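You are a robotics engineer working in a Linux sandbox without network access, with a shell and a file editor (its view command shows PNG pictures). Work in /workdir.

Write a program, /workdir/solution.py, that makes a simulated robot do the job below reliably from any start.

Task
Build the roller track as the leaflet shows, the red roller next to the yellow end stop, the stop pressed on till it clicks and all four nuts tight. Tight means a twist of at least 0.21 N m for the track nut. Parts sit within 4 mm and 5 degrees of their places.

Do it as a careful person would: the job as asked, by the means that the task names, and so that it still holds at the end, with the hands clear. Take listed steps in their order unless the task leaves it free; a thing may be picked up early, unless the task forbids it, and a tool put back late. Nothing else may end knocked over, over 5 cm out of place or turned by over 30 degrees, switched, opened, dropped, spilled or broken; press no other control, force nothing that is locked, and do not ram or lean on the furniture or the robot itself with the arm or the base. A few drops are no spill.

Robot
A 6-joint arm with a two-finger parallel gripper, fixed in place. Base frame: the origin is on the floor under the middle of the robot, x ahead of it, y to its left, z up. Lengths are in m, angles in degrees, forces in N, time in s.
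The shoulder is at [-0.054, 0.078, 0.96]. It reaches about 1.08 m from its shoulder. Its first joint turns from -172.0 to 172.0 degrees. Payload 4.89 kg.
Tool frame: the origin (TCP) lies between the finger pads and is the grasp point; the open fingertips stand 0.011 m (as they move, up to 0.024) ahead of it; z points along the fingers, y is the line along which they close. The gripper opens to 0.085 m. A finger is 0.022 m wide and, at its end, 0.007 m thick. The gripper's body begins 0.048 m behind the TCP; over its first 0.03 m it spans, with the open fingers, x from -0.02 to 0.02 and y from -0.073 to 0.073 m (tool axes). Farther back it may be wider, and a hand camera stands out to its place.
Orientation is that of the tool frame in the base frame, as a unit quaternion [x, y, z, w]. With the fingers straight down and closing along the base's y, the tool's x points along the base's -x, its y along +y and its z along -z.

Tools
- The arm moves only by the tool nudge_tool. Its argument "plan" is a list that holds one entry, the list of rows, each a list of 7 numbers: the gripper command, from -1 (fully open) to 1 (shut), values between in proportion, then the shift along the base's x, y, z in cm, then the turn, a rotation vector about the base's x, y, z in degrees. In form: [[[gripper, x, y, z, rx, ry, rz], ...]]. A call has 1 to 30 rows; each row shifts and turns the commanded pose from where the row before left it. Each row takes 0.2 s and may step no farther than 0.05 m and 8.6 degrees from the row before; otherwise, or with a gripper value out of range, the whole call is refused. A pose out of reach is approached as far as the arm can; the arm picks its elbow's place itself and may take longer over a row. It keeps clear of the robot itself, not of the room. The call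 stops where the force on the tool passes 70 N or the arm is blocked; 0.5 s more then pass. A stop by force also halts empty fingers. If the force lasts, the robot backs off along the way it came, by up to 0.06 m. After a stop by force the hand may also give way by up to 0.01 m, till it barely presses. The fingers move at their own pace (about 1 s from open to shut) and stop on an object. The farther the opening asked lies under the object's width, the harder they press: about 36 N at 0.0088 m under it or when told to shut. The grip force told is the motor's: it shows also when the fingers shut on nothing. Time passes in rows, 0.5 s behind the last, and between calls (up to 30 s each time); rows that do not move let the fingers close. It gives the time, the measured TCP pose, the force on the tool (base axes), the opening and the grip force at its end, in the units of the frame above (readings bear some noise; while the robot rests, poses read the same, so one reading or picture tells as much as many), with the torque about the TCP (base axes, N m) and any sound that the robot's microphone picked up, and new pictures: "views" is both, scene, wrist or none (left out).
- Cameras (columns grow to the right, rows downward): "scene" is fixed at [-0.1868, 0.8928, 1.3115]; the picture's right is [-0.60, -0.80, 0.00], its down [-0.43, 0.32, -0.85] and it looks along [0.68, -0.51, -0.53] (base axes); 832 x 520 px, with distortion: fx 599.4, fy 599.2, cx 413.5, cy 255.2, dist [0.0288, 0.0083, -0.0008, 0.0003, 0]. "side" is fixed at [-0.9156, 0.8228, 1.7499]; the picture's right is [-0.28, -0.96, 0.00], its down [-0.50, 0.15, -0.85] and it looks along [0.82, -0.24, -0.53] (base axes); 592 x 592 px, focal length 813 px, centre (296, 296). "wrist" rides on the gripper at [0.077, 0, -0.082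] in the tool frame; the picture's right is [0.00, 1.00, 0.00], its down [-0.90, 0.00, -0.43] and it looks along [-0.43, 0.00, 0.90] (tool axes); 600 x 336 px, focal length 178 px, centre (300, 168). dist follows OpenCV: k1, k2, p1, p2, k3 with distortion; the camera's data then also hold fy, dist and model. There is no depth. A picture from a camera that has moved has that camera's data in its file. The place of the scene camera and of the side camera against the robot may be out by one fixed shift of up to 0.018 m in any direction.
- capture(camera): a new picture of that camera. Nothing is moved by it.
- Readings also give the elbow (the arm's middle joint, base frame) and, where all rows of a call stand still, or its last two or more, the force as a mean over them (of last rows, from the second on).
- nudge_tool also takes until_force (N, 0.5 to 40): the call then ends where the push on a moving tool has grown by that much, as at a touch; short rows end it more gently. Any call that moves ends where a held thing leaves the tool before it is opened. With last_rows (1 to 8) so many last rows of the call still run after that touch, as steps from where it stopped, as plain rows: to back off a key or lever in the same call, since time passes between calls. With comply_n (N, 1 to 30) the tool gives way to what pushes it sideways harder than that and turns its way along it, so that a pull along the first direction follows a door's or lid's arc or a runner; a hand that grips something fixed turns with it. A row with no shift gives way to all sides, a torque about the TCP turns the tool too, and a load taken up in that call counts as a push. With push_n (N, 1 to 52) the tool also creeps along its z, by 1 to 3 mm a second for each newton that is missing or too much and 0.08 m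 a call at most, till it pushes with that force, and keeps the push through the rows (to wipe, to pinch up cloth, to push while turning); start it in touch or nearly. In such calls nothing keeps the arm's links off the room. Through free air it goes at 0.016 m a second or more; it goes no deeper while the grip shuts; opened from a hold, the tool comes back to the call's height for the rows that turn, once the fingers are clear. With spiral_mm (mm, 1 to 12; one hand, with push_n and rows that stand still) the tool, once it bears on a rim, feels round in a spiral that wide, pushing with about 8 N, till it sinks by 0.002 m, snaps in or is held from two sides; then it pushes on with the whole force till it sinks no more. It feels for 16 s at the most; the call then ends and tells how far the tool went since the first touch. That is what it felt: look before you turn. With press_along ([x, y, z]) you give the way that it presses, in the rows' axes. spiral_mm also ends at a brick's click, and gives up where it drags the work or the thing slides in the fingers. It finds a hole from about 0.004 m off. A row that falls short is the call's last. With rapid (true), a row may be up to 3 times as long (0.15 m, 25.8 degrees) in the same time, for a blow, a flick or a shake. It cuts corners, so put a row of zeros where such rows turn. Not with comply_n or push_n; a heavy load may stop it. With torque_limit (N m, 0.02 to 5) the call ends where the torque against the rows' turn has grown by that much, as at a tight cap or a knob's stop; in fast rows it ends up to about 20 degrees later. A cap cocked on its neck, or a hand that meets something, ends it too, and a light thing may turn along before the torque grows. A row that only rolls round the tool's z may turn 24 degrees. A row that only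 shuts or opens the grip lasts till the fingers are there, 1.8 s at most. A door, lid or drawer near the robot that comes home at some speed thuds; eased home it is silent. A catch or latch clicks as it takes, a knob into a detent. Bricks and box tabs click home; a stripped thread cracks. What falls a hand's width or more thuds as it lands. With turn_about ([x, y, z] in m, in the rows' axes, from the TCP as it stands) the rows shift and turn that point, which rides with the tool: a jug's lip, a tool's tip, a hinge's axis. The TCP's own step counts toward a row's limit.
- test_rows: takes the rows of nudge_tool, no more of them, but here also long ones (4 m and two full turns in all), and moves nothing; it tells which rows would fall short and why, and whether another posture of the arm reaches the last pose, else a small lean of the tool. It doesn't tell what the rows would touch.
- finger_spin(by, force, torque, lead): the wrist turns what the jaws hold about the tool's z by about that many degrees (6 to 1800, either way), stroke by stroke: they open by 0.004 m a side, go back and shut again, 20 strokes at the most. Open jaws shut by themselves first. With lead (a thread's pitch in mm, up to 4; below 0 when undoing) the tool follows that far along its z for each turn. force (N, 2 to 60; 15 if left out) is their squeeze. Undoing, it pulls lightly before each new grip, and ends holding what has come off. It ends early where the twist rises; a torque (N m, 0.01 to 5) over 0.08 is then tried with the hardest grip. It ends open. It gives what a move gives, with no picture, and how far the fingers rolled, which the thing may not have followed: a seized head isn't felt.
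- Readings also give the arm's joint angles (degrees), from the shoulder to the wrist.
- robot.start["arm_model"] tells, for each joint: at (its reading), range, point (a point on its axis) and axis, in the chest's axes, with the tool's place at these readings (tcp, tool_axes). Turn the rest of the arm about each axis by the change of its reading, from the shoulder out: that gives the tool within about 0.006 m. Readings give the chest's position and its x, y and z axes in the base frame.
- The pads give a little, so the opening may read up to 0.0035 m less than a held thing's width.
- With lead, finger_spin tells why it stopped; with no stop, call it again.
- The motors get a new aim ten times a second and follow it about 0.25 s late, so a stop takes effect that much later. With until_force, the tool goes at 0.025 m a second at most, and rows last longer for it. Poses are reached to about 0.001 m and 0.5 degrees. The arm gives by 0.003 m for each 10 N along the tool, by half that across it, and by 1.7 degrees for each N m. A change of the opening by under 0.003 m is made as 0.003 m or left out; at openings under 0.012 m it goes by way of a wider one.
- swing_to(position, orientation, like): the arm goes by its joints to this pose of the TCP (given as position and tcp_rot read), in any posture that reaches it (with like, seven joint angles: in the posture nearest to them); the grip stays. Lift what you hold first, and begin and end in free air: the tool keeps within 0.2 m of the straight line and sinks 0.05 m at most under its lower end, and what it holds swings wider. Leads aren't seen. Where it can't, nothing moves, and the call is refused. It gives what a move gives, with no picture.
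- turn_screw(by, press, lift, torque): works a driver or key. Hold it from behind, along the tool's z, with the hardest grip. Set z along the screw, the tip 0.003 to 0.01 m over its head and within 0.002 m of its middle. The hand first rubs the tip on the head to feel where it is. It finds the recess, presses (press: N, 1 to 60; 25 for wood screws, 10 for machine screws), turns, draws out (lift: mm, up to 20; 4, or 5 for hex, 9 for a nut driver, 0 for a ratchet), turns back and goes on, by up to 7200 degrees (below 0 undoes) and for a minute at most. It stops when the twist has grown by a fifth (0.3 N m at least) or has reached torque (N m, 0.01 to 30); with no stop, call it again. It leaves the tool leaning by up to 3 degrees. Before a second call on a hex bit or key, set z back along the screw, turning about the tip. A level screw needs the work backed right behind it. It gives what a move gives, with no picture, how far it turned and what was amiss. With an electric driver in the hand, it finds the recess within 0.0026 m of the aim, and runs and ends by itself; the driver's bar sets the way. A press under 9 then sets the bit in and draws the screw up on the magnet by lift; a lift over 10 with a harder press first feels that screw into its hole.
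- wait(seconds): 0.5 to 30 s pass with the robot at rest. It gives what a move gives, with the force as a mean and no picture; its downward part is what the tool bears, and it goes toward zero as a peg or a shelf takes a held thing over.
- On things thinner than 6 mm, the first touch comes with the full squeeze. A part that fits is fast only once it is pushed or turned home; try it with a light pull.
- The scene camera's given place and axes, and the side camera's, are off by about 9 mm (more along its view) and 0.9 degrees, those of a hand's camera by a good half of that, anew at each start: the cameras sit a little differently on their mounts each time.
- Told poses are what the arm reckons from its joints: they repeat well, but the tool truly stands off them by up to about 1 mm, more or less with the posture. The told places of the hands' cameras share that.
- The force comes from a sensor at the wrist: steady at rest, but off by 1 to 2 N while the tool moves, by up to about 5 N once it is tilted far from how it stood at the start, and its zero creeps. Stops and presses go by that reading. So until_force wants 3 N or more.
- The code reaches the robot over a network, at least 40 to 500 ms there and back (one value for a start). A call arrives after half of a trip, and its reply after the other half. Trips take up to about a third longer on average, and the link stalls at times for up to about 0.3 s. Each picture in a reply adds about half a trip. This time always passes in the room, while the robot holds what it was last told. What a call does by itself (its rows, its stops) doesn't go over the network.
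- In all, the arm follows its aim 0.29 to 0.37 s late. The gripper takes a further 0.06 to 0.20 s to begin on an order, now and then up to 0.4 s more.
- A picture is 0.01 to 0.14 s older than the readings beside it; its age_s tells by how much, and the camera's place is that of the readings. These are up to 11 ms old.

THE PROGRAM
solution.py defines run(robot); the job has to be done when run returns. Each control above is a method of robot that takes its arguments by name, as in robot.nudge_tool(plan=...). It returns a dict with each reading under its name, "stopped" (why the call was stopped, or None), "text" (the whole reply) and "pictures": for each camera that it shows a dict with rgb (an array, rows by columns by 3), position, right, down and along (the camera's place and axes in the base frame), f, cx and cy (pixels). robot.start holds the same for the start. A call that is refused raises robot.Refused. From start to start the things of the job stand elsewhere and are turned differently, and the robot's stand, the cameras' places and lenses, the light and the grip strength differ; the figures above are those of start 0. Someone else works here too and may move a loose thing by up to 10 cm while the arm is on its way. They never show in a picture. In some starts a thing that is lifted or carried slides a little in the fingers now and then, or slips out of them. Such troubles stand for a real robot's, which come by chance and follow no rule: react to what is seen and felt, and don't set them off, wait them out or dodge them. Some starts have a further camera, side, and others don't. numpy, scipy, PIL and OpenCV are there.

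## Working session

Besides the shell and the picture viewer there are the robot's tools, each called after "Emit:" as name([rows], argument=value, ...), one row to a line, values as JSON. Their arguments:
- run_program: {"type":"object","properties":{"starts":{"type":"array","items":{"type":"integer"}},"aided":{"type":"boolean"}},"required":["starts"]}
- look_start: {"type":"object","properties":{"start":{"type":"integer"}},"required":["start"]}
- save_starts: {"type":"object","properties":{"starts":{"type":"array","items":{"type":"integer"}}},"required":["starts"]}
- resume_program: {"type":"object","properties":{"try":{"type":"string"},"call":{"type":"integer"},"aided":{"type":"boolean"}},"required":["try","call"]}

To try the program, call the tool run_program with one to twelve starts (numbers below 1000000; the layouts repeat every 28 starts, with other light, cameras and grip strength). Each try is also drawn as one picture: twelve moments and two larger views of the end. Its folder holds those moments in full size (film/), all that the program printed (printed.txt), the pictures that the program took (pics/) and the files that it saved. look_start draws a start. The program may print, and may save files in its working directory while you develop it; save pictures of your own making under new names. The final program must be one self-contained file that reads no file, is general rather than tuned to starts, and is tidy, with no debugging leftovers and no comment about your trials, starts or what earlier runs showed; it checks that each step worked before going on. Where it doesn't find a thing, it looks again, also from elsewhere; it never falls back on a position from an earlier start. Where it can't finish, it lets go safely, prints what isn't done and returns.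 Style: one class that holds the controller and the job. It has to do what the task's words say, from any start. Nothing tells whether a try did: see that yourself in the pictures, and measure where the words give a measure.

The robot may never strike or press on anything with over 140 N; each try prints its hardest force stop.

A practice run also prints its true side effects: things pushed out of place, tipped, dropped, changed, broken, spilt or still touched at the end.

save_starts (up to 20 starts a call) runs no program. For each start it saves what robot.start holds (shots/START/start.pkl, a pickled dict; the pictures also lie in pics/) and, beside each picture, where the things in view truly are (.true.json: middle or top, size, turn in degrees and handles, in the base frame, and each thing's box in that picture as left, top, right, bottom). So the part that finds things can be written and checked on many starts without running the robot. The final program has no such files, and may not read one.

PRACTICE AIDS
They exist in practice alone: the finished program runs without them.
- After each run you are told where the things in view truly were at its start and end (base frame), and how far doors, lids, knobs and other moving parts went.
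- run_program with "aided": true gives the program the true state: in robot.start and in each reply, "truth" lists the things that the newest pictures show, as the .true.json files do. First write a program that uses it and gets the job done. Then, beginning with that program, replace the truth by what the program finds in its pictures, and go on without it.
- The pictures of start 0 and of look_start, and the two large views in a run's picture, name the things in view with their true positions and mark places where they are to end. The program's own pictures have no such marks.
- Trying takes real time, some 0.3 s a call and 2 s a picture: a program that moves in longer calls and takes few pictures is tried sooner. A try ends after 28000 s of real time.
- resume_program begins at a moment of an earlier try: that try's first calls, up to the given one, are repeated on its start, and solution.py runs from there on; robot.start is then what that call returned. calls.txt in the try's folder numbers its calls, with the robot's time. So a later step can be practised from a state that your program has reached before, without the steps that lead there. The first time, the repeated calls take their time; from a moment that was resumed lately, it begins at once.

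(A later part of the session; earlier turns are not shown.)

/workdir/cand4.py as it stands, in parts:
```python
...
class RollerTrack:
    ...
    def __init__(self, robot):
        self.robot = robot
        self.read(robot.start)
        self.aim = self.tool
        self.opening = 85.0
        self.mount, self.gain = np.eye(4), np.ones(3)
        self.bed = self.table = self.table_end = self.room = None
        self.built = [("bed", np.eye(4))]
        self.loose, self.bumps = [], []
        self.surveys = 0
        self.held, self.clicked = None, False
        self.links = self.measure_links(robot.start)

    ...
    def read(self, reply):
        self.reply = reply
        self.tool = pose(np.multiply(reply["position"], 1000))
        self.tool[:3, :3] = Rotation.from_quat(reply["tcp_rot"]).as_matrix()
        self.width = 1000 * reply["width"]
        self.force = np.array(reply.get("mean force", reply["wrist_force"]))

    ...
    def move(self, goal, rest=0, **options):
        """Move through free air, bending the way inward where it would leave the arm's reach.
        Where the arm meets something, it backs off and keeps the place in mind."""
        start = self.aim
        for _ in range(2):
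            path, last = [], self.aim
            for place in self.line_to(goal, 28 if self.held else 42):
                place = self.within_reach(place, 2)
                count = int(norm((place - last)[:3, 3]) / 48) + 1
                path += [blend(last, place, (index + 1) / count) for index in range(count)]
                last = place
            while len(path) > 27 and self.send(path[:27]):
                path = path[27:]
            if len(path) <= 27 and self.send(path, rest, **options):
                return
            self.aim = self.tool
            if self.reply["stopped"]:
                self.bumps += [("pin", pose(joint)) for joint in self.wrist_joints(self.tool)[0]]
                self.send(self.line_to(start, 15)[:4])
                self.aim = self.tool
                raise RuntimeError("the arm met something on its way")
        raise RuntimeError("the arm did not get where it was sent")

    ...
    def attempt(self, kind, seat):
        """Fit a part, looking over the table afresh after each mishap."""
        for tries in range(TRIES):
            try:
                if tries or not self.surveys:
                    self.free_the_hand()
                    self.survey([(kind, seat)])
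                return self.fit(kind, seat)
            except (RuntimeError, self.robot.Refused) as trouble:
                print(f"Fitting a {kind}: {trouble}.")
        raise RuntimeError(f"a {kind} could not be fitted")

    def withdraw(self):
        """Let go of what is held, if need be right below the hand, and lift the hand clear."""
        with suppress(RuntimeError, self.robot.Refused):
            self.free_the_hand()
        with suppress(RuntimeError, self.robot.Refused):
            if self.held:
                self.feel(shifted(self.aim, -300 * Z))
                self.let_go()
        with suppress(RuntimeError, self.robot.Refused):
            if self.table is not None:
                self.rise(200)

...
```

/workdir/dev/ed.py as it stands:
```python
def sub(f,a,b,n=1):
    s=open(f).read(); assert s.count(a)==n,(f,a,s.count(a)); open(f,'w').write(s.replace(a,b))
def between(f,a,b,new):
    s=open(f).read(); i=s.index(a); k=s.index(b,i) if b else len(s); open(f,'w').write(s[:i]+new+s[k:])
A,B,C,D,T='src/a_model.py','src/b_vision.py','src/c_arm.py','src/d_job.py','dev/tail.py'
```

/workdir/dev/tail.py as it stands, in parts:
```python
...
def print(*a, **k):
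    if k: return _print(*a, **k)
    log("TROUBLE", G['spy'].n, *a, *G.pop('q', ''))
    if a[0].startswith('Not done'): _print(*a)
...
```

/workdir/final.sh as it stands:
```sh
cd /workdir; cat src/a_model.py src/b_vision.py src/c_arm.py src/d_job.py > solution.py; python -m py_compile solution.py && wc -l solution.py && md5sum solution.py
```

Emit:
run_program(starts=[235,236,238,239,240,241,242,243,244,245])

```text
start 235: the program ran to its end; ended at 1188 s after 541 calls; force stops 0; side effects: none; picture: runs/039_start235/film.png
truly, at the start (base frame, m): track bed middle [0.901, -0.15, 0.769], turned -93.0 degrees; side rail middle [0.891, -0.366, 0.755], turned -4.0 degrees; keeper bar middle [0.951, -0.502, 0.755], turned -18.0 degrees; side rail middle [0.871, -0.417, 0.755], turned 1.0 degrees; keeper bar middle [0.934, -0.556, 0.755], turned -18.0 degrees; track roller middle [0.913, 0.175, 0.76], turned -90.0 degrees; track roller middle [0.913, 0.132, 0.76], turned -90.0 degrees; track roller middle [0.913, 0.089, 0.76], turned -90.0 degrees; track roller middle [0.913, 0.304, 0.76], turned -90.0 degrees; track roller middle [0.913, 0.261, 0.76], turned -90.0 degrees; brake roller middle [0.913, 0.218, 0.76], turned -90.0 degrees; track nut middle [0.729, -0.051, 0.748], turned -75.0 degrees; track nut middle [0.687, 0.062, 0.748], turned 42.0 degrees; track nut middle [0.743, 0.003, 0.748], turned -46.0 degrees; track nut middle [0.719, -0.142, 0.748], turned -118.0 degrees; end stop middle [0.701, -0.261, 0.749], turned -25.0 degrees
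truly, at the end (base frame, m): track bed middle [0.835, -0.146, 0.769], turned -93.0 degrees; side rail middle [0.747, -0.141, 0.763], turned -93.0 degrees; keeper bar middle [0.923, -0.151, 0.781], turned -93.0 degrees; side rail middle [0.923, -0.15, 0.763], turned -93.0 degrees; keeper bar middle [0.747, -0.142, 0.781], turned -93.0 degrees; track roller middle [0.837, -0.124, 0.772], turned -93.0 degrees; track roller middle [0.838, -0.08, 0.772], turned -93.0 degrees; track roller middle [0.841, -0.038, 0.772], turned -93.0 degrees; track roller middle [0.832, -0.209, 0.772], turned -93.0 degrees; track roller middle [0.834, -0.166, 0.772], turned -93.0 degrees; brake roller middle [0.83, -0.252, 0.772], turned -93.0 degrees; track nut middle [0.755, -0.006, 0.792], turned 24.0 degrees; track nut middle [0.931, -0.015, 0.792], turned 83.0 degrees; track nut middle [0.74, -0.277, 0.792], turned -168.0 degrees; track nut middle [0.916, -0.287, 0.792], turned 177.0 degrees; end stop middle [0.828, -0.287, 0.779], turned 87.0 degrees
Fitting a rail: the fingers did not shut on the nut.

start 236: the program ran to its end; ended at 1158 s after 521 calls; force stops 0; side effects: none; picture: runs/039_start236/film.png
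truly, at the start (base frame, m): track bed middle [0.686, 0.572, 0.769], turned -39.0 degrees; side rail middle [0.761, 0.338, 0.755], turned 38.0 degrees; keeper bar middle [0.923, 0.315, 0.755], turned 38.0 degrees; side rail middle [0.82, 0.309, 0.755], turned 46.0 degrees; keeper bar middle [0.957, 0.271, 0.755], turned 38.0 degrees; track roller middle [0.457, 0.809, 0.76], turned -51.0 degrees; track roller middle [0.484, 0.776, 0.76], turned -51.0 degrees; track roller middle [0.511, 0.742, 0.76], turned -51.0 degrees; track roller middle [0.376, 0.909, 0.76], turned -51.0 degrees; track roller middle [0.403, 0.876, 0.76], turned -51.0 degrees; brake roller middle [0.43, 0.843, 0.76], turned -51.0 degrees; track nut middle [0.41, 0.524, 0.748], turned -78.0 degrees; track nut middle [0.46, 0.559, 0.748], turned 109.0 degrees; track nut middle [0.481, 0.45, 0.748], turned -61.0 degrees; track nut middle [0.516, 0.489, 0.748], turned -146.0 degrees; end stop middle [0.6, 0.333, 0.749], turned -107.0 degrees
truly, at the end (base frame, m): track bed middle [0.643, 0.53, 0.769], turned -39.0 degrees; side rail middle [0.587, 0.462, 0.763], turned -39.0 degrees; keeper bar middle [0.699, 0.599, 0.781], turned -40.0 degrees; side rail middle [0.7, 0.598, 0.763], turned -39.0 degrees; keeper bar middle [0.587, 0.463, 0.781], turned -39.0 degrees; track roller middle [0.628, 0.544, 0.772], turned -40.0 degrees; track roller middle [0.593, 0.571, 0.772], turned -40.0 degrees; track roller middle [0.561, 0.598, 0.772], turned -39.0 degrees; track roller middle [0.692, 0.489, 0.772], turned -40.0 degrees; track roller middle [0.659, 0.516, 0.772], turned -40.0 degrees; brake roller middle [0.727, 0.461, 0.772], turned -40.0 degrees; track nut middle [0.482, 0.548, 0.792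], turned 26.0 degrees; track nut middle [0.693, 0.376, 0.792], turned -21.0 degrees; track nut middle [0.594, 0.684, 0.792], turned -1.0 degrees; track nut middle [0.804, 0.512, 0.792], turned 162.0 degrees; end stop middle [0.752, 0.441, 0.779], turned 141.0 degrees
Fitting a rail: it slipped out of the fingers.
Fitting a rail: the arm met something on its way.

start 238: the program ran to its end; ended at 1248 s after 532 calls; force stops 0; side effects: none; picture: runs/039_start238/film.png
truly, at the start (base frame, m): track bed middle [0.719, 0.504, 0.769], turned -51.0 degrees; side rail middle [0.863, 0.347, 0.755], turned 48.0 degrees; keeper bar middle [0.966, 0.251, 0.755], turned 37.0 degrees; side rail middle [0.88, 0.284, 0.755], turned 44.0 degrees; keeper bar middle [1.0, 0.207, 0.755], turned 37.0 degrees; track roller middle [0.475, 0.705, 0.76], turned -59.0 degrees; track roller middle [0.497, 0.668, 0.76], turned -59.0 degrees; track roller middle [0.519, 0.631, 0.76], turned -59.0 degrees; track roller middle [0.408, 0.816, 0.76], turned -59.0 degrees; track roller middle [0.43, 0.779, 0.76], turned -59.0 degrees; brake roller middle [0.452, 0.742, 0.76], turned -59.0 degrees; track nut middle [0.572, 0.422, 0.748], turned 112.0 degrees; track nut middle [0.525, 0.478, 0.748], turned -51.0 degrees; track nut middle [0.427, 0.452, 0.748], turned 100.0 degrees; track nut middle [0.503, 0.4, 0.748], turned -172.0 degrees; end stop middle [0.613, 0.321, 0.749], turned -67.0 degrees
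truly, at the end (base frame, m): track bed middle [0.69, 0.493, 0.769], turned -53.0 degrees; side rail middle [0.619, 0.44, 0.763], turned -53.0 degrees; keeper bar middle [0.76, 0.547, 0.781], turned -53.0 degrees; side rail middle [0.76, 0.547, 0.763], turned -53.0 degrees; keeper bar middle [0.621, 0.44, 0.781], turned -53.0 degrees; track roller middle [0.677, 0.51, 0.772], turned -53.0 degrees; track roller middle [0.651, 0.546, 0.772], turned -53.0 degrees; track roller middle [0.625, 0.58, 0.772], turned -53.0 degrees; track roller middle [0.729, 0.443, 0.772], turned -53.0 degrees; track roller middle [0.703, 0.477, 0.772], turned -53.0 degrees; brake roller middle [0.755, 0.408, 0.772], turned -53.0 degrees; track nut middle [0.538, 0.548, 0.792], turned -137.0 degrees; track nut middle [0.678, 0.654, 0.792], turned -8.0 degrees; track nut middle [0.843, 0.438, 0.792], turned 15.0 degrees; track nut middle [0.703, 0.331, 0.792], turned 39.0 degrees; end stop middle [0.776, 0.381, 0.779], turned -52.0 degrees

start 239: the program ran to its end; ended at 1118 s after 479 calls; force stops 0; side effects: none; picture: runs/039_start239/film.png
truly, at the start (base frame, m): track bed middle [0.639, 0.462, 0.769], turned 139.0 degrees; side rail middle [0.91, 0.034, 0.755], turned 39.0 degrees; keeper bar middle [0.853, 0.203, 0.755], turned 63.0 degrees; side rail middle [0.742, 0.227, 0.755], turned 45.0 degrees; keeper bar middle [0.903, 0.178, 0.755], turned 63.0 degrees; track roller middle [0.387, 0.744, 0.76], turned -45.0 degrees; track roller middle [0.418, 0.713, 0.76], turned -45.0 degrees; track roller middle [0.448, 0.683, 0.76], turned -45.0 degrees; track roller middle [0.295, 0.834, 0.76], turned -45.0 degrees; track roller middle [0.326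, 0.804, 0.76], turned -45.0 degrees; brake roller middle [0.356, 0.774, 0.76], turned -45.0 degrees; track nut middle [0.364, 0.493, 0.748], turned -130.0 degrees; track nut middle [0.32, 0.447, 0.748], turned 110.0 degrees; track nut middle [0.413, 0.434, 0.748], turned -10.0 degrees; track nut middle [0.542, 0.291, 0.748], turned 115.0 degrees; end stop middle [0.576, 0.202, 0.749], turned -90.0 degrees
truly, at the end (base frame, m): track bed middle [0.639, 0.462, 0.769], turned 139.0 degrees; side rail middle [0.697, 0.527, 0.763], turned -41.0 degrees; keeper bar middle [0.697, 0.527, 0.781], turned -41.0 degrees; side rail middle [0.582, 0.396, 0.763], turned -41.0 degrees; keeper bar middle [0.582, 0.395, 0.781], turned -42.0 degrees; track roller middle [0.656, 0.447, 0.772], turned -41.0 degrees; track roller middle [0.688, 0.419, 0.772], turned -41.0 degrees; track roller middle [0.72, 0.391, 0.772], turned -41.0 degrees; track roller middle [0.59, 0.504, 0.772], turned -41.0 degrees; track roller middle [0.624, 0.476, 0.772], turned -41.0 degrees; brake roller middle [0.559, 0.533, 0.772], turned -41.0 degrees; track nut middle [0.595, 0.618, 0.792], turned -93.0 degrees; track nut middle [0.479, 0.486, 0.792], turned -150.0 degrees; track nut middle [0.799, 0.438, 0.792], turned -93.0 degrees; track nut middle [0.683, 0.306, 0.792], turned 3.0 degrees; end stop middle [0.533, 0.555, 0.779], turned -42.0 degrees

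start 240: the program ran to its end; ended at 1301 s after 530 calls; force stops 0; side effects: none; picture: runs/039_start240/film.png
truly, at the start (base frame, m): track bed middle [0.644, 0.496, 0.769], turned -47.0 degrees; side rail middle [0.734, 0.31, 0.755], turned 46.0 degrees; keeper bar middle [0.884, 0.248, 0.755], turned 46.0 degrees; side rail middle [0.766, 0.24, 0.755], turned 43.0 degrees; keeper bar middle [0.924, 0.209, 0.755], turned 46.0 degrees; track roller middle [0.415, 0.719, 0.76], turned -76.0 degrees; track roller middle [0.425, 0.677, 0.76], turned -76.0 degrees; track roller middle [0.436, 0.635, 0.76], turned -76.0 degrees; track roller middle [0.383, 0.844, 0.76], turned -76.0 degrees; track roller middle [0.394, 0.802, 0.76], turned -76.0 degrees; brake roller middle [0.404, 0.76, 0.76], turned -76.0 degrees; track nut middle [0.35, 0.486, 0.748], turned -65.0 degrees; track nut middle [0.422, 0.483, 0.748], turned -127.0 degrees; track nut middle [0.477, 0.413, 0.748], turned -151.0 degrees; track nut middle [0.468, 0.335, 0.748], turned -129.0 degrees; end stop middle [0.559, 0.352, 0.749], turned 51.0 degrees
truly, at the end (base frame, m): track bed middle [0.644, 0.496, 0.769], turned -47.0 degrees; side rail middle [0.579, 0.437, 0.763], turned -47.0 degrees; keeper bar middle [0.708, 0.556, 0.781], turned -47.0 degrees; side rail middle [0.708, 0.556, 0.763], turned -47.0 degrees; keeper bar middle [0.579, 0.437, 0.781], turned -47.0 degrees; track roller middle [0.63, 0.512, 0.772], turned -47.0 degrees; track roller middle [0.599, 0.544, 0.772], turned -47.0 degrees; track roller middle [0.571, 0.576, 0.772], turned -47.0 degrees; track roller middle [0.687, 0.449, 0.772], turned -47.0 degrees; track roller middle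 [0.658, 0.482, 0.772], turned -47.0 degrees; brake roller middle [0.716, 0.418, 0.772], turned -47.0 degrees; track nut middle [0.672, 0.336, 0.792], turned 142.0 degrees; track nut middle [0.487, 0.536, 0.792], turned -27.0 degrees; track nut middle [0.616, 0.656, 0.792], turned -116.0 degrees; track nut middle [0.801, 0.456, 0.792], turned 174.0 degrees; end stop middle [0.74, 0.392, 0.779], turned -48.0 degrees
Fitting a rail: the rail hangs askew in the fingers.
Fitting a bar: it slipped out of the fingers.
Fitting a stop: it slipped out of the fingers.

start 241: the program ran to its end; ended at 1321 s after 558 calls; force stops 0; side effects: none; picture: runs/039_start241/film.png
truly, at the start (base frame, m): track bed middle [0.931, -0.092, 0.769], turned -82.0 degrees; side rail middle [0.873, -0.314, 0.755], turned -3.0 degrees; keeper bar middle [0.906, -0.475, 0.755], turned -12.0 degrees; side rail middle [0.858, -0.362, 0.755], turned -1.0 degrees; keeper bar middle [0.894, -0.529, 0.755], turned -12.0 degrees; track roller middle [0.818, 0.25, 0.76], turned -61.0 degrees; track roller middle [0.839, 0.212, 0.76], turned -61.0 degrees; track roller middle [0.86, 0.175, 0.76], turned -61.0 degrees; track roller middle [0.755, 0.363, 0.76], turned -61.0 degrees; track roller middle [0.776, 0.325, 0.76], turned -61.0 degrees; brake roller middle [0.797, 0.288, 0.76], turned -61.0 degrees; track nut middle [0.726, 0.069, 0.748], turned -96.0 degrees; track nut middle [0.752, 0.013, 0.748], turned -80.0 degrees; track nut middle [0.739, -0.058, 0.748], turned 13.0 degrees; track nut middle [0.707, -0.128, 0.748], turned -81.0 degrees; end stop middle [0.7, -0.237, 0.749], turned 150.0 degrees
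truly, at the end (base frame, m): track bed middle [0.833, -0.08, 0.769], turned -85.0 degrees; side rail middle [0.744, -0.087, 0.763], turned -85.0 degrees; keeper bar middle [0.92, -0.073, 0.781], turned -85.0 degrees; side rail middle [0.92, -0.072, 0.763], turned -85.0 degrees; keeper bar middle [0.745, -0.087, 0.781], turned -85.0 degrees; track roller middle [0.831, -0.058, 0.772], turned -85.0 degrees; track roller middle [0.826, -0.015, 0.772], turned -85.0 degrees; track roller middle [0.823, 0.027, 0.772], turned -85.0 degrees; track roller middle [0.839, -0.143, 0.772], turned -85.0 degrees; track roller middle [0.835, -0.1, 0.772], turned -85.0 degrees; brake roller middle [0.841, -0.186, 0.772], turned -85.0 degrees; track nut middle [0.908, 0.063, 0.792], turned -46.0 degrees; track nut middle [0.932, -0.208, 0.792], turned -140.0 degrees; track nut middle [0.757, -0.223, 0.792], turned -90.0 degrees; track nut middle [0.733, 0.048, 0.792], turned 42.0 degrees; end stop middle [0.845, -0.22, 0.779], turned 95.0 degrees
Fitting a nut: the nut did not get tight.

start 242: the program ran to its end; ended at 1105 s after 524 calls; force stops 0; side effects: none; picture: runs/039_start242/film.png
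truly, at the start (base frame, m): track bed middle [0.909, -0.083, 0.769], turned -88.0 degrees; side rail middle [0.894, -0.276, 0.755], turned -1.0 degrees; keeper bar middle [0.899, -0.433, 0.755], turned 2.0 degrees; side rail middle [0.913, -0.343, 0.755], turned 3.0 degrees; keeper bar middle [0.901, -0.489, 0.755], turned 2.0 degrees; track roller middle [0.909, 0.25, 0.76], turned -82.0 degrees; track roller middle [0.915, 0.207, 0.76], turned -82.0 degrees; track roller middle [0.921, 0.165, 0.76], turned -82.0 degrees; track roller middle [0.891, 0.378, 0.76], turned -82.0 degrees; track roller middle [0.897, 0.335, 0.76], turned -82.0 degrees; brake roller middle [0.903, 0.292, 0.76], turned -82.0 degrees; track nut middle [0.745, 0.016, 0.748], turned -67.0 degrees; track nut middle [0.691, 0.112, 0.748], turned -119.0 degrees; track nut middle [0.73, -0.099, 0.748], turned 84.0 degrees; track nut middle [0.746, -0.043, 0.748], turned 21.0 degrees; end stop middle [0.691, -0.265, 0.749], turned -8.0 degrees
truly, at the end (base frame, m): track bed middle [0.85, -0.061, 0.769], turned -89.0 degrees; side rail middle [0.762, -0.062, 0.763], turned -89.0 degrees; keeper bar middle [0.938, -0.059, 0.781], turned -89.0 degrees; side rail middle [0.938, -0.06, 0.763], turned -89.0 degrees; keeper bar middle [0.763, -0.063, 0.781], turned -89.0 degrees; track roller middle [0.85, -0.04, 0.772], turned -89.0 degrees; track roller middle [0.85, 0.004, 0.772], turned -89.0 degrees; track roller middle [0.849, 0.047, 0.772], turned -89.0 degrees; track roller middle [0.852, -0.125, 0.772], turned -89.0 degrees; track roller middle [0.85, -0.082, 0.772], turned -89.0 degrees; brake roller middle [0.852, -0.169, 0.772], turned -90.0 degrees; track nut middle [0.941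, -0.195, 0.792], turned -115.0 degrees; track nut middle [0.76, 0.073, 0.792], turned 2.0 degrees; track nut middle [0.936, 0.077, 0.792], turned 157.0 degrees; track nut middle [0.765, -0.199, 0.792], turned -90.0 degrees; end stop middle [0.853, -0.202, 0.779], turned 91.0 degrees

start 243: the program ran to its end; ended at 1261 s after 527 calls; force stops 0; side effects: none; picture: runs/039_start243/film.png
truly, at the start (base frame, m): track bed middle [0.75, 0.403, 0.769], turned -47.0 degrees; side rail middle [0.833, 0.17, 0.755], turned 44.0 degrees; keeper bar middle [1.019, 0.145, 0.755], turned 58.0 degrees; side rail middle [0.884, 0.157, 0.755], turned 43.0 degrees; keeper bar middle [1.066, 0.115, 0.755], turned 58.0 degrees; track roller middle [0.535, 0.626, 0.76], turned -57.0 degrees; track roller middle [0.558, 0.59, 0.76], turned -57.0 degrees; track roller middle [0.581, 0.554, 0.76], turned -57.0 degrees; track roller middle [0.465, 0.734, 0.76], turned -57.0 degrees; track roller middle [0.488, 0.698, 0.76], turned -57.0 degrees; brake roller middle [0.512, 0.662, 0.76], turned -57.0 degrees; track nut middle [0.512, 0.433, 0.748], turned -49.0 degrees; track nut middle [0.535, 0.318, 0.748], turned 69.0 degrees; track nut middle [0.593, 0.23, 0.748], turned -42.0 degrees; track nut middle [0.671, 0.275, 0.748], turned -72.0 degrees; end stop middle [0.693, 0.164, 0.749], turned 128.0 degrees
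truly, at the end (base frame, m): track bed middle [0.735, 0.389, 0.769], turned -47.0 degrees; side rail middle [0.67, 0.329, 0.763], turned -47.0 degrees; keeper bar middle [0.799, 0.449, 0.781], turned -47.0 degrees; side rail middle [0.799, 0.449, 0.763], turned -47.0 degrees; keeper bar middle [0.671, 0.329, 0.781], turned -47.0 degrees; track roller middle [0.72, 0.405, 0.772], turned -47.0 degrees; track roller middle [0.691, 0.437, 0.772], turned -47.0 degrees; track roller middle [0.661, 0.468, 0.772], turned -47.0 degrees; track roller middle [0.778, 0.343, 0.772], turned -47.0 degrees; track roller middle [0.749, 0.374, 0.772], turned -47.0 degrees; brake roller middle [0.808, 0.311, 0.772], turned -47.0 degrees; track nut middle [0.578, 0.429, 0.792], turned 70.0 degrees; track nut middle [0.892, 0.349, 0.792], turned 15.0 degrees; track nut middle [0.763, 0.229, 0.792], turned -163.0 degrees; track nut middle [0.707, 0.548, 0.792], turned 1.0 degrees; end stop middle [0.831, 0.285, 0.779], turned -47.0 degrees
Fitting a nut: the fingers did not shut on the nut.

start 244: the program ran to its end; ended at 1092 s after 507 calls; force stops 0; side effects: none; picture: runs/039_start244/film.png
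truly, at the start (base frame, m): track bed middle [0.923, -0.216, 0.769], turned 92.0 degrees; side rail middle [0.849, -0.41, 0.755], turned -3.0 degrees; keeper bar middle [0.871, -0.543, 0.755], turned -8.0 degrees; side rail middle [0.825, -0.468, 0.755], turned 2.0 degrees; keeper bar middle [0.863, -0.599, 0.755], turned -8.0 degrees; track roller middle [0.901, 0.137, 0.76], turned -124.0 degrees; track roller middle [0.877, 0.101, 0.76], turned -124.0 degrees; track roller middle [0.853, 0.066, 0.76], turned -124.0 degrees; track roller middle [0.972, 0.245, 0.76], turned -124.0 degrees; track roller middle [0.948, 0.209, 0.76], turned -124.0 degrees; brake roller middle [0.925, 0.173, 0.76], turned -124.0 degrees; track nut middle [0.755, -0.061, 0.748], turned -68.0 degrees; track nut middle [0.695, 0.031, 0.748], turned -171.0 degrees; track nut middle [0.717, -0.11, 0.748], turned -176.0 degrees; track nut middle [0.717, -0.213, 0.748], turned -15.0 degrees; end stop middle [0.773, -0.29, 0.771], turned 2.0 degrees
truly, at the end (base frame, m): track bed middle [0.808, -0.203, 0.769], turned 91.0 degrees; side rail middle [0.72, -0.204, 0.763], turned -89.0 degrees; keeper bar middle [0.896, -0.202, 0.781], turned -89.0 degrees; side rail middle [0.896, -0.201, 0.763], turned -89.0 degrees; keeper bar middle [0.72, -0.205, 0.781], turned -89.0 degrees; track roller middle [0.809, -0.224, 0.772], turned -89.0 degrees; track roller middle [0.811, -0.267, 0.772], turned -89.0 degrees; track roller middle [0.811, -0.31, 0.772], turned -89.0 degrees; track roller middle [0.807, -0.137, 0.772], turned -89.0 degrees; track roller middle [0.808, -0.181, 0.772], turned -89.0 degrees; brake roller middle [0.807, -0.095, 0.772], turned -89.0 degrees; track nut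 middle [0.723, -0.34, 0.792], turned 179.0 degrees; track nut middle [0.893, -0.065, 0.792], turned -126.0 degrees; track nut middle [0.717, -0.068, 0.792], turned -41.0 degrees; track nut middle [0.899, -0.337, 0.792], turned -58.0 degrees; end stop middle [0.805, -0.062, 0.779], turned 91.0 degrees
Fitting a rail: the fingers did not shut on the nut.

start 245: the program ran to its end; ended at 1222 s after 542 calls; force stops 0; side effects: none; picture: runs/039_start245/film.png
truly, at the start (base frame, m): track bed middle [0.899, -0.136, 0.769], turned -86.0 degrees; side rail middle [0.85, -0.364, 0.755], turned 1.0 degrees; keeper bar middle [0.864, -0.488, 0.755], turned -11.0 degrees; side rail middle [0.87, -0.411, 0.755], turned -3.0 degrees; keeper bar middle [0.854, -0.543, 0.755], turned -11.0 degrees; track roller middle [0.954, 0.182, 0.76], turned -83.0 degrees; track roller middle [0.96, 0.139, 0.76], turned -83.0 degrees; track roller middle [0.965, 0.097, 0.76], turned -83.0 degrees; track roller middle [0.938, 0.31, 0.76], turned -83.0 degrees; track roller middle [0.943, 0.267, 0.76], turned -83.0 degrees; brake roller middle [0.949, 0.225, 0.76], turned -83.0 degrees; track nut middle [0.784, 0.098, 0.748], turned 15.0 degrees; track nut middle [0.713, 0.079, 0.748], turned -100.0 degrees; track nut middle [0.717, -0.034, 0.748], turned -62.0 degrees; track nut middle [0.687, -0.173, 0.748], turned -165.0 degrees; end stop middle [0.685, -0.282, 0.749], turned 107.0 degrees
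truly, at the end (base frame, m): track bed middle [0.825, -0.14, 0.769], turned -86.0 degrees; side rail middle [0.737, -0.146, 0.763], turned -86.0 degrees; keeper bar middle [0.913, -0.133, 0.781], turned -86.0 degrees; side rail middle [0.913, -0.134, 0.763], turned -86.0 degrees; keeper bar middle [0.738, -0.147, 0.781], turned -86.0 degrees; track roller middle [0.824, -0.119, 0.772], turned -86.0 degrees; track roller middle [0.82, -0.075, 0.772], turned -86.0 degrees; track roller middle [0.818, -0.033, 0.772], turned -86.0 degrees; track roller middle [0.83, -0.204, 0.772], turned -86.0 degrees; track roller middle [0.827, -0.161, 0.772], turned -86.0 degrees; brake roller middle [0.833, -0.247, 0.772], turned -86.0 degrees; track nut middle [0.747, -0.282, 0.792], turned -134.0 degrees; track nut middle [0.903, 0.002, 0.792], turned -56.0 degrees; track nut middle [0.923, -0.269, 0.792], turned -118.0 degrees; track nut middle [0.728, -0.011, 0.792], turned -34.0 degrees; end stop middle [0.835, -0.281, 0.779], turned 94.0 degrees
Fitting a stop: it slipped out of the fingers.
```

View /workdir/runs/039_start236/film.png

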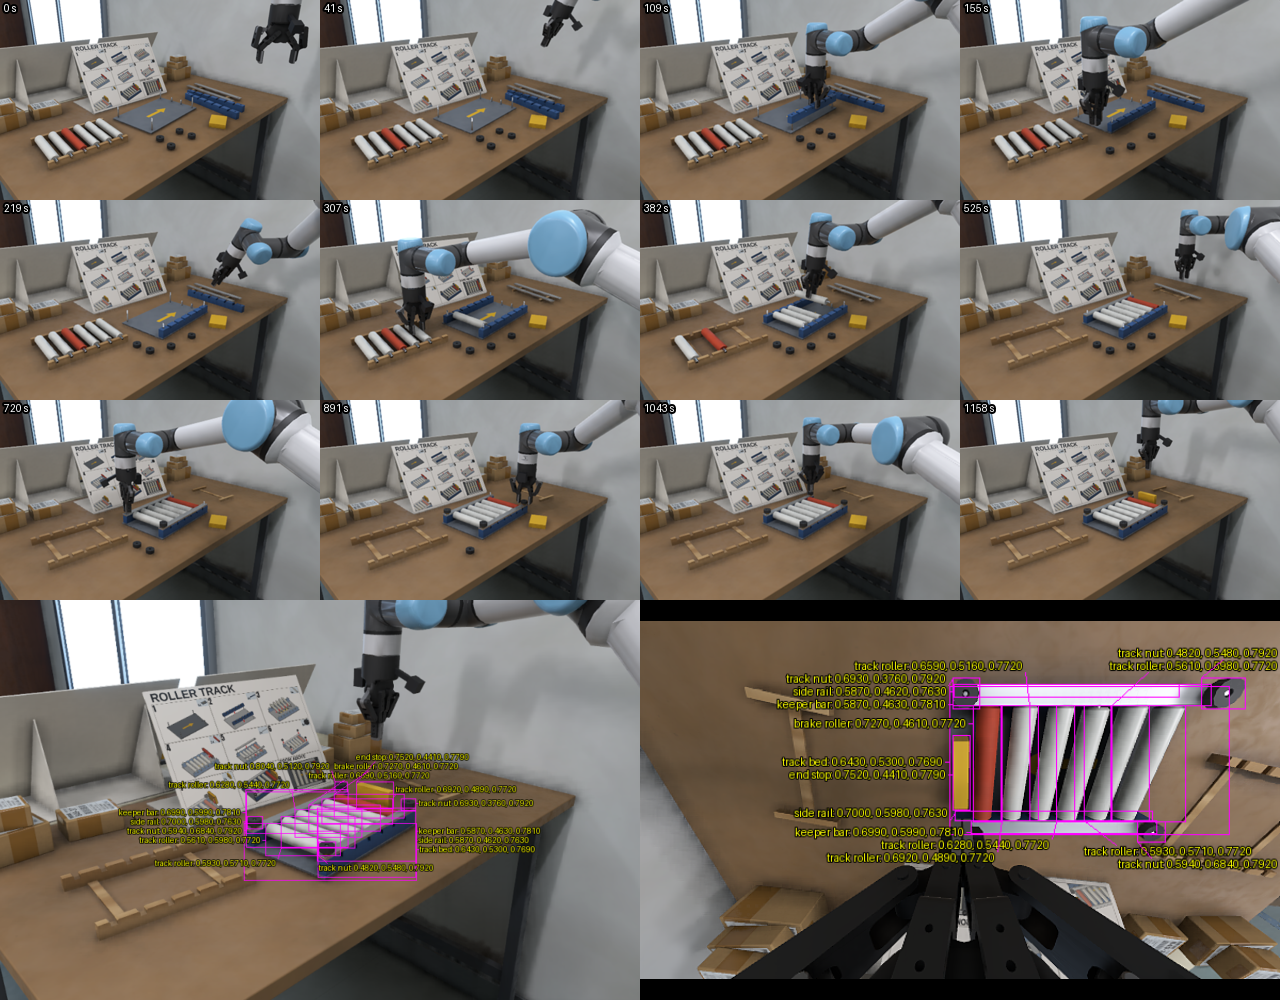

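```bash
cd /workdir && cat dev/pl.py; python dev/pl.py 039_start236 039_start235 039_start244 039_start243 039_start240; ls runs/039_start236/pics | head -70 | tr '\n' ' '; sed -n 1,110p runs/039_start236/calls.txt | tr '\n' ';'
```

```text
import glob,json,sys
# numbers of the pictures just before each survey
for r in sys.argv[1:]:
    d=glob.glob('/workdir/runs/'+r+'*')[0]; L=[(int(f.split('/')[-1].split('_')[0]),json.load(open(f))['position'][2]>1.03) for f in sorted(glob.glob(d+'/pics/*wrist.json'))]; L.sort()
    print(d[-12:],[[n for n,_ in L[max(0,i-6):i]] for i in range(12,len(L)-3) if not L[i-1][1] and sum(h for _,h in L[i:i+4])>=3 and L[i][1]])
039_start236 [[55, 58, 73, 89, 96, 98]]
039_start235 [[43, 48, 51, 54, 57, 73]]
039_start244 [[48, 51, 54, 57, 73, 88]]
039_start243 [[321, 323, 336, 344, 345, 383]]
039_start240 [[47, 52, 55, 58, 61, 69], [260, 265, 269, 272, 284, 285], [431, 432, 466, 473, 474, 509]]
000_scene.json 000_scene.png 000_side.json 000_side.png 000_wrist.json 000_wrist.png 002_wrist.json 002_wrist.png 004_wrist.json 004_wrist.png 005_wrist.json 005_wrist.png 006_wrist.json 006_wrist.png 008_wrist.json 008_wrist.png 009_wrist.json 009_wrist.png 011_wrist.json 011_wrist.png 012_wrist.json 012_wrist.png 014_wrist.json 014_wrist.png 015_wrist.json 015_wrist.png 017_wrist.json 017_wrist.png 018_wrist.json 018_wrist.png 020_wrist.json 020_wrist.png 023_wrist.json 023_wrist.png 031_wrist.json 031_wrist.png 035_wrist.json 035_wrist.png 036_wrist.json 036_wrist.png 044_wrist.json 044_wrist.png 049_wrist.json 049_wrist.png 052_wrist.json 052_wrist.png 055_wrist.json 055_wrist.png 058_wrist.json 058_wrist.png 073_wrist.json 073_wrist.png 089_wrist.json 089_wrist.png 096_wrist.json 096_wrist.png 098_wrist.json 098_wrist.png 107_wrist.json 107_wrist.png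 109_wrist.json 109_wrist.png 110_wrist.json 110_wrist.png 111_wrist.json 111_wrist.png 112_wrist.json 112_wrist.png 116_wrist.json 116_wrist.png 1 2.4 s nudge_tool;2 5.5 s nudge_tool;3 7.9 s nudge_tool;4 10.4 s nudge_tool;5 14.5 s nudge_tool;6 17.4 s nudge_tool;7 21.5 s nudge_tool;8 25.6 s nudge_tool;9 28.4 s nudge_tool;10 32.5 s nudge_tool;11 35.2 s nudge_tool;12 38.0 s nudge_tool;13 40.9 s nudge_tool;14 43.4 s nudge_tool;15 75.2 s nudge_tool;16 76.8 s nudge_tool;17 77.9 s nudge_tool;18 79.9 s nudge_tool;19 81.7 s nudge_tool;20 82.6 s nudge_tool;21 83.8 s nudge_tool;22 84.7 s nudge_tool;23 86.3 s nudge_tool;24 89.2 s nudge_tool;25 90.2 s nudge_tool;26 91.7 s nudge_tool;27 93.4 s nudge_tool;28 94.9 s nudge_tool;29 96.3 s nudge_tool;30 97.4 s nudge_tool;31 101.0 s nudge_tool;32 102.1 s nudge_tool;33 103.7 s nudge_tool;34 105.2 s nudge_tool;35 108.8 s nudge_tool;36 109.9 s nudge_tool;37 111.5 s nudge_tool;38 114.7 s nudge_tool;39 116.3 s nudge_tool;40 118.0 s nudge_tool;41 118.9 s nudge_tool;42 120.7 s nudge_tool;43 124.0 s nudge_tool;44 125.5 s nudge_tool;45 126.7 s nudge_tool;46 128.3 s nudge_tool;47 130.1 s nudge_tool;48 131.0 s nudge_tool;49 132.9 s nudge_tool;50 134.9 s nudge_tool;51 136.3 s nudge_tool;52 138.4 s nudge_tool;53 139.8 s nudge_tool;54 140.8 s nudge_tool;55 142.1 s nudge_tool;56 143.7 s nudge_tool;57 145.2 s nudge_tool;58 146.8 s nudge_tool;59 148.4 s nudge_tool;60 150.2 s nudge_tool;61 151.2 s nudge_tool;62 153.1 s nudge_tool;63 154.6 s nudge_tool;64 156.0 s nudge_tool;65 158.2 s nudge_tool;66 159.7 s nudge_tool;67 160.7 s nudge_tool;68 161.9 s nudge_tool;69 165.3 s nudge_tool;70 166.9 s nudge_tool;71 168.1 s nudge_tool;72 169.9 s nudge_tool;73 171.7 s nudge_tool;74 174.6 s nudge_tool;75 176.6 s nudge_tool;76 178.5 s nudge_tool;77 181.8 s nudge_tool;78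 183.3 s nudge_tool;79 184.5 s nudge_tool;80 186.4 s nudge_tool;81 188.2 s nudge_tool;82 189.6 s nudge_tool;83 190.4 s nudge_tool;84 191.6 s nudge_tool;85 192.9 s nudge_tool;86 195.5 s nudge_tool;87 198.2 s nudge_tool;88 200.8 s nudge_tool;89 203.5 s nudge_tool;90 206.1 s nudge_tool;91 218.6 s nudge_tool;92 220.1 s nudge_tool;93 221.3 s nudge_tool;94 223.3 s nudge_tool;95 224.9 s nudge_tool;96 225.8 s nudge_tool;97 227.0 s nudge_tool;98 227.9 s nudge_tool;99 229.5 s nudge_tool;100 232.8 s nudge_tool;101 234.0 s nudge_tool;102 235.5 s nudge_tool;103 237.4 s nudge_tool;104 238.9 s nudge_tool;105 240.1 s nudge_tool;106 243.6 s nudge_tool;107 244.8 s nudge_tool;108 246.3 s nudge_tool;109 247.9 s nudge_tool;110 251.4 s nudge_tool;
```

```bash
cd /workdir && cat > solution.py <<'E'
def run(robot):
    print(robot.start.get("stopped"), robot.start["text"][:700])
E
```

```text
(no output)
```

Emit:
resume_program(try="039_start236", call=83)

```text
start 236: the program ran to its end; ended at 191 s after 0 calls; force stops 0; side effects: none; picture: runs/040_start236/film.png
truly, at the start (base frame, m): track bed middle [0.686, 0.572, 0.769], turned -39.0 degrees; side rail middle [0.761, 0.338, 0.755], turned 38.0 degrees; keeper bar middle [0.923, 0.315, 0.755], turned 38.0 degrees; side rail middle [0.82, 0.309, 0.755], turned 46.0 degrees; keeper bar middle [0.957, 0.271, 0.755], turned 38.0 degrees; track roller middle [0.457, 0.809, 0.76], turned -51.0 degrees; track roller middle [0.484, 0.776, 0.76], turned -51.0 degrees; track roller middle [0.511, 0.742, 0.76], turned -51.0 degrees; track roller middle [0.376, 0.909, 0.76], turned -51.0 degrees; track roller middle [0.403, 0.876, 0.76], turned -51.0 degrees; brake roller middle [0.43, 0.843, 0.76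], turned -51.0 degrees; track nut middle [0.41, 0.524, 0.748], turned -78.0 degrees; track nut middle [0.46, 0.559, 0.748], turned 109.0 degrees; track nut middle [0.481, 0.45, 0.748], turned -61.0 degrees; track nut middle [0.516, 0.489, 0.748], turned -146.0 degrees; end stop middle [0.6, 0.333, 0.749], turned -107.0 degrees
truly, at the end (base frame, m): track bed middle [0.643, 0.53, 0.769], turned -39.0 degrees; side rail middle [0.586, 0.462, 0.763], turned -39.0 degrees; keeper bar middle [0.923, 0.315, 0.755], turned 38.0 degrees; side rail middle [0.82, 0.308, 0.755], turned 44.0 degrees; keeper bar middle [0.957, 0.271, 0.755], turned 38.0 degrees; track roller middle [0.457, 0.809, 0.76], turned -51.0 degrees; track roller middle [0.484, 0.776, 0.76], turned -51.0 degrees; track roller middle [0.511, 0.742, 0.76], turned -51.0 degrees; track roller middle [0.376, 0.909, 0.76], turned -51.0 degrees; track roller middle [0.403, 0.876, 0.76], turned -51.0 degrees; brake roller middle [0.43, 0.843, 0.76], turned -51.0 degrees; track nut middle [0.41, 0.524, 0.748], turned -78.0 degrees; track nut middle [0.418, 0.635, 0.748], turned 118.0 degrees; track nut middle [0.481, 0.45, 0.748], turned -61.0 degrees; track nut middle [0.383, 0.591, 0.748], turned -125.0 degrees; end stop middle [0.6, 0.333, 0.749], turned -107.0 degrees
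stopped in row 1: the held thing left the tool; the commanded pose is now the measured one time: 190.4
position: [0.8195, 0.309, 0.8235]
tcp_rot: [-0.387, 0.922, 0.0, -0.001]
wrist_force: [-0.3, 0.1, -0.6]
ft_torque: [-0.03, -0.04, 0.0]
width: 0.0
grasp_force: 32.3
joint angles: [12.7, 54.2, 0.0, 57.2, 111.3, 90.1, -32.9]
elbow: [0.395, 0.0832, 1.2089]
joints allow a turn about the tool's z of: [200.0, -140.0]
chest position: [0.0, -0.0, 0.9603]
chest axes: [[1.0, 0.0, 0.0], [0.0, 1.0, 0.0], [0.0, 0.0, 1.0]]
stopped in row 1: the held thing left the tool; the commanded pose is now the measured one
```

```bash
cd /workdir && cp cand4.py solution.py; cat dev/pv.py; python dev/pv.py 0.7 3 039_start235:54-90 039_start244:57-100 039_start243:344-395
```

```text
# pv.py RUN lo hi scale cols : wrist pictures of a run
import glob,json,numpy as np,cv2,sys
ims=[]
a=sys.argv[1:]; sc=float(a[0]); cols=int(a[1])
for spec in a[2:]:
    r,rng=spec.split(':'); lo,hi=map(int,rng.split('-')); d=glob.glob('/workdir/runs/'+r+'*')[0]
    for f in sorted(glob.glob(d+'/pics/*wrist.png')):
        n=int(f.split('/')[-1].split('_')[0])
        if lo<=n<=hi:
            im=cv2.resize(cv2.imread(f),None,fx=sc,fy=sc,interpolation=cv2.INTER_AREA); cv2.putText(im,d[-3:]+':'+str(n),(5,20),0,.6,(0,255,0),2); ims.append(im)
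while len(ims)%cols: ims.append(ims[0]*0)
cv2.imwrite('/workdir/v/a.png',np.vstack([np.hstack(ims[i:i+cols]) for i in range(0,len(ims),cols)]))
```

View /workdir/v/a.png

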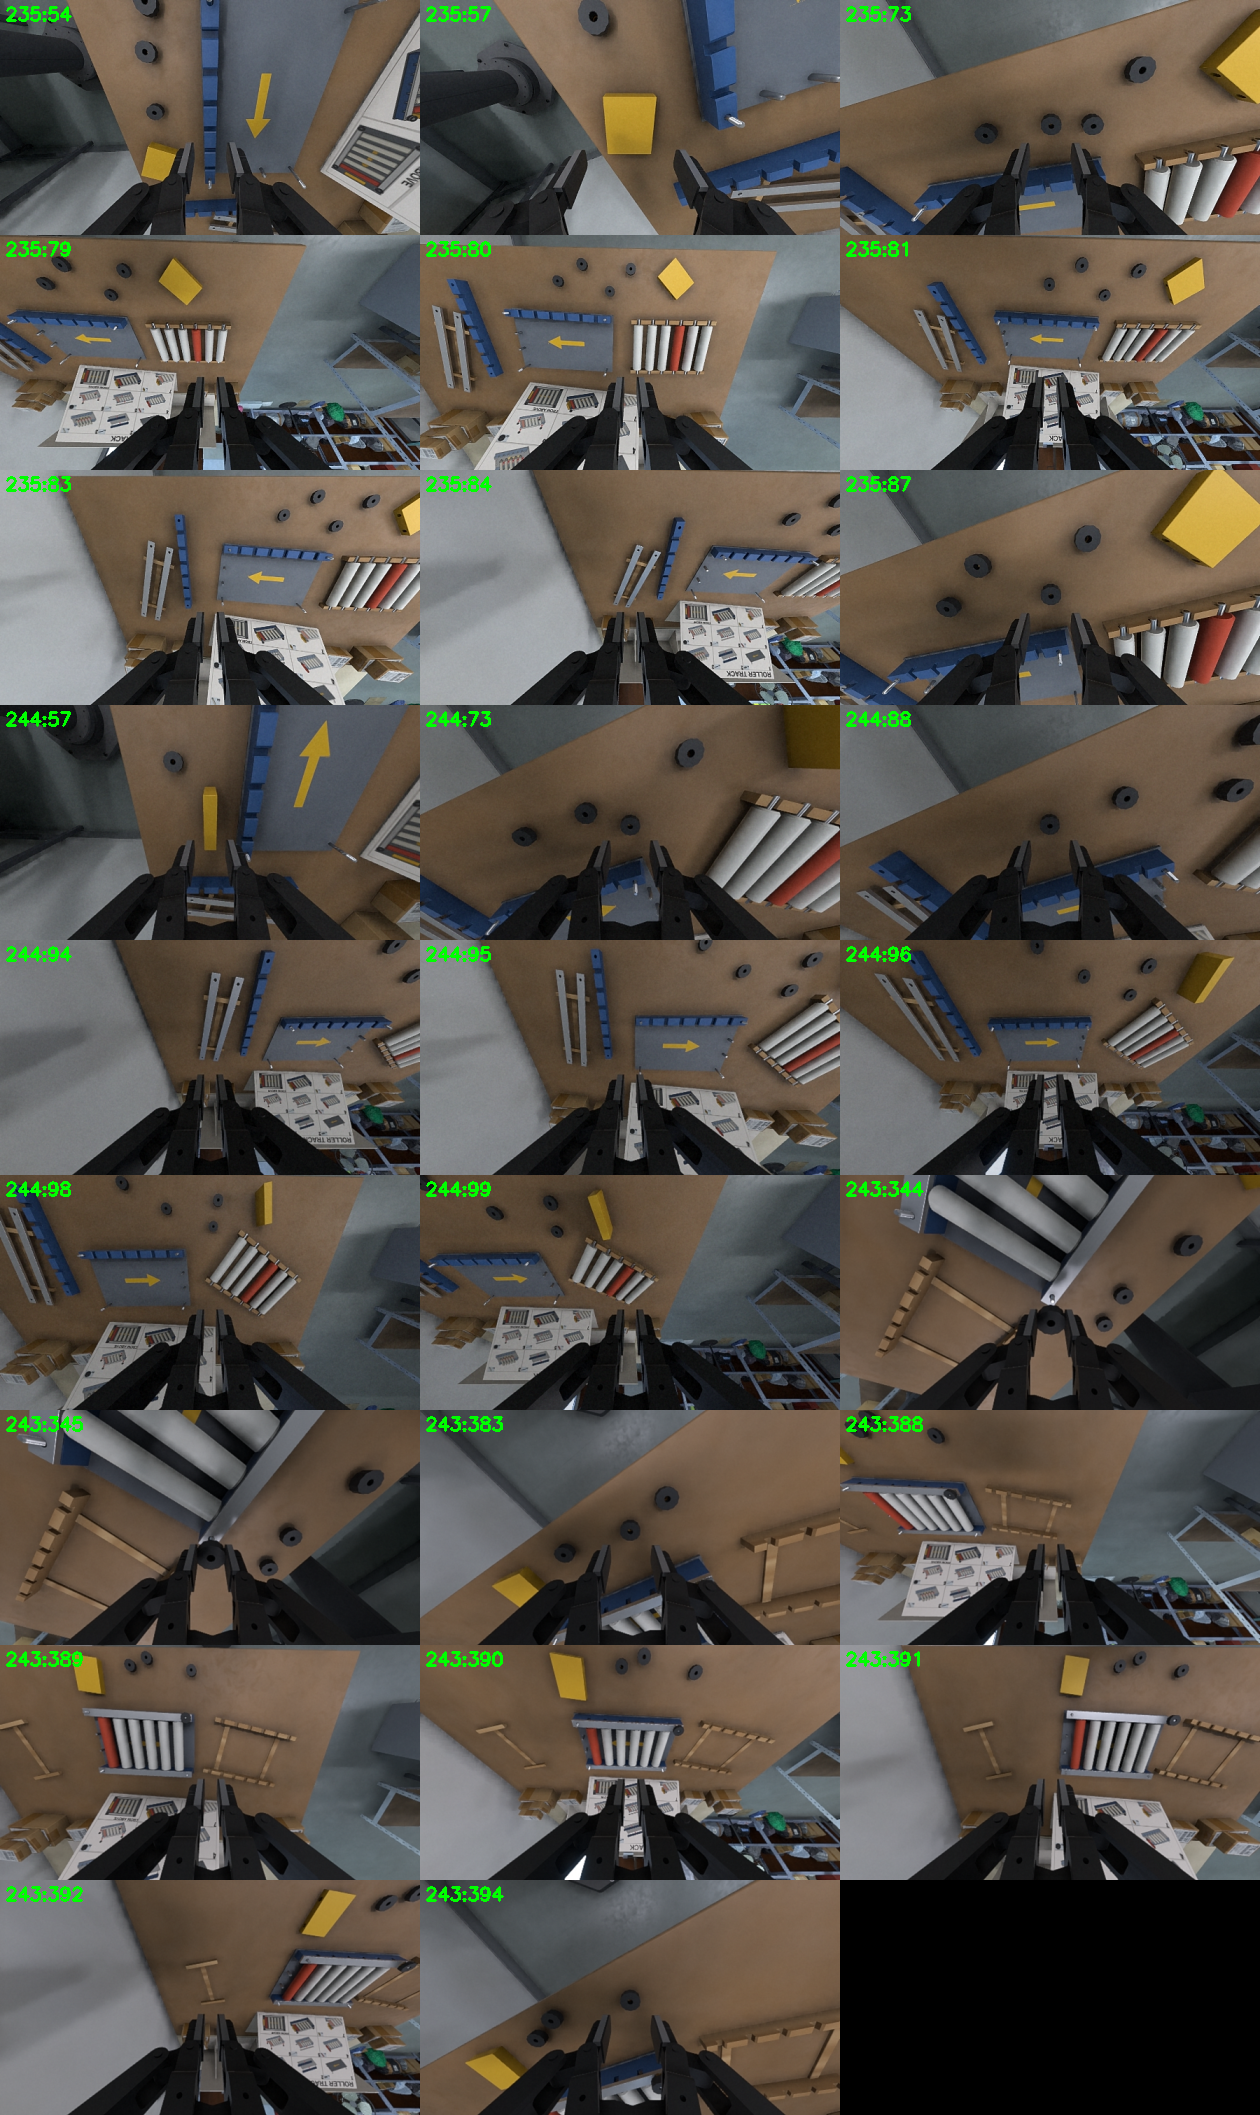

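```bash
cd /workdir && python - <<'E'
exec(open('dev/ed.py').read())
sub(C,"""            if self.reply["stopped"]:
                self.bumps +=""","""            if self.reply["stopped"] and (self.held or "left the tool" not in self.reply["text"]):
                self.bumps +=""")
sub(C,"""        self.robot = robot
""","""        self.robot, self.mishaps = robot, (RuntimeError, ValueError, robot.Refused)
""")
s=open(D).read()
s=s.replace("except (RuntimeError, self.robot.Refused) as","except self.mishaps as").replace("suppress(RuntimeError, self.robot.Refused)","suppress(*self.mishaps)")
open(D,'w').write(s)
E
sh final.sh; awk 'length>100' solution.py; diff cand4.py solution.py; cp solution.py cand5.py; grep -n "open(\|import os\|pickle\|print(" solution.py
```

```text
1802 solution.py
9c83dafa0681afd8cb57d061ca8d6558  solution.py
811c811
<         self.robot = robot
---
>         self.robot, self.mishaps = robot, (RuntimeError, ValueError, robot.Refused)
924c924
<             if self.reply["stopped"]:
---
>             if self.reply["stopped"] and (self.held or "left the tool" not in self.reply["text"]):
1769c1769
<             except (RuntimeError, self.robot.Refused) as trouble:
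---
>             except self.mishaps as trouble:
1775c1775
<         with suppress(RuntimeError, self.robot.Refused):
---
>         with suppress(*self.mishaps):
1777c1777
<         with suppress(RuntimeError, self.robot.Refused):
---
>         with suppress(*self.mishaps):
1781c1781
<         with suppress(RuntimeError, self.robot.Refused):
---
>         with suppress(*self.mishaps):
1792c1792
<         except (RuntimeError, self.robot.Refused) as trouble:
---
>         except self.mishaps as trouble:
1770:                print(f"Fitting a {kind}: {trouble}.")
1795:            print(f"Not done, as {trouble}. Still to be fitted:",
```

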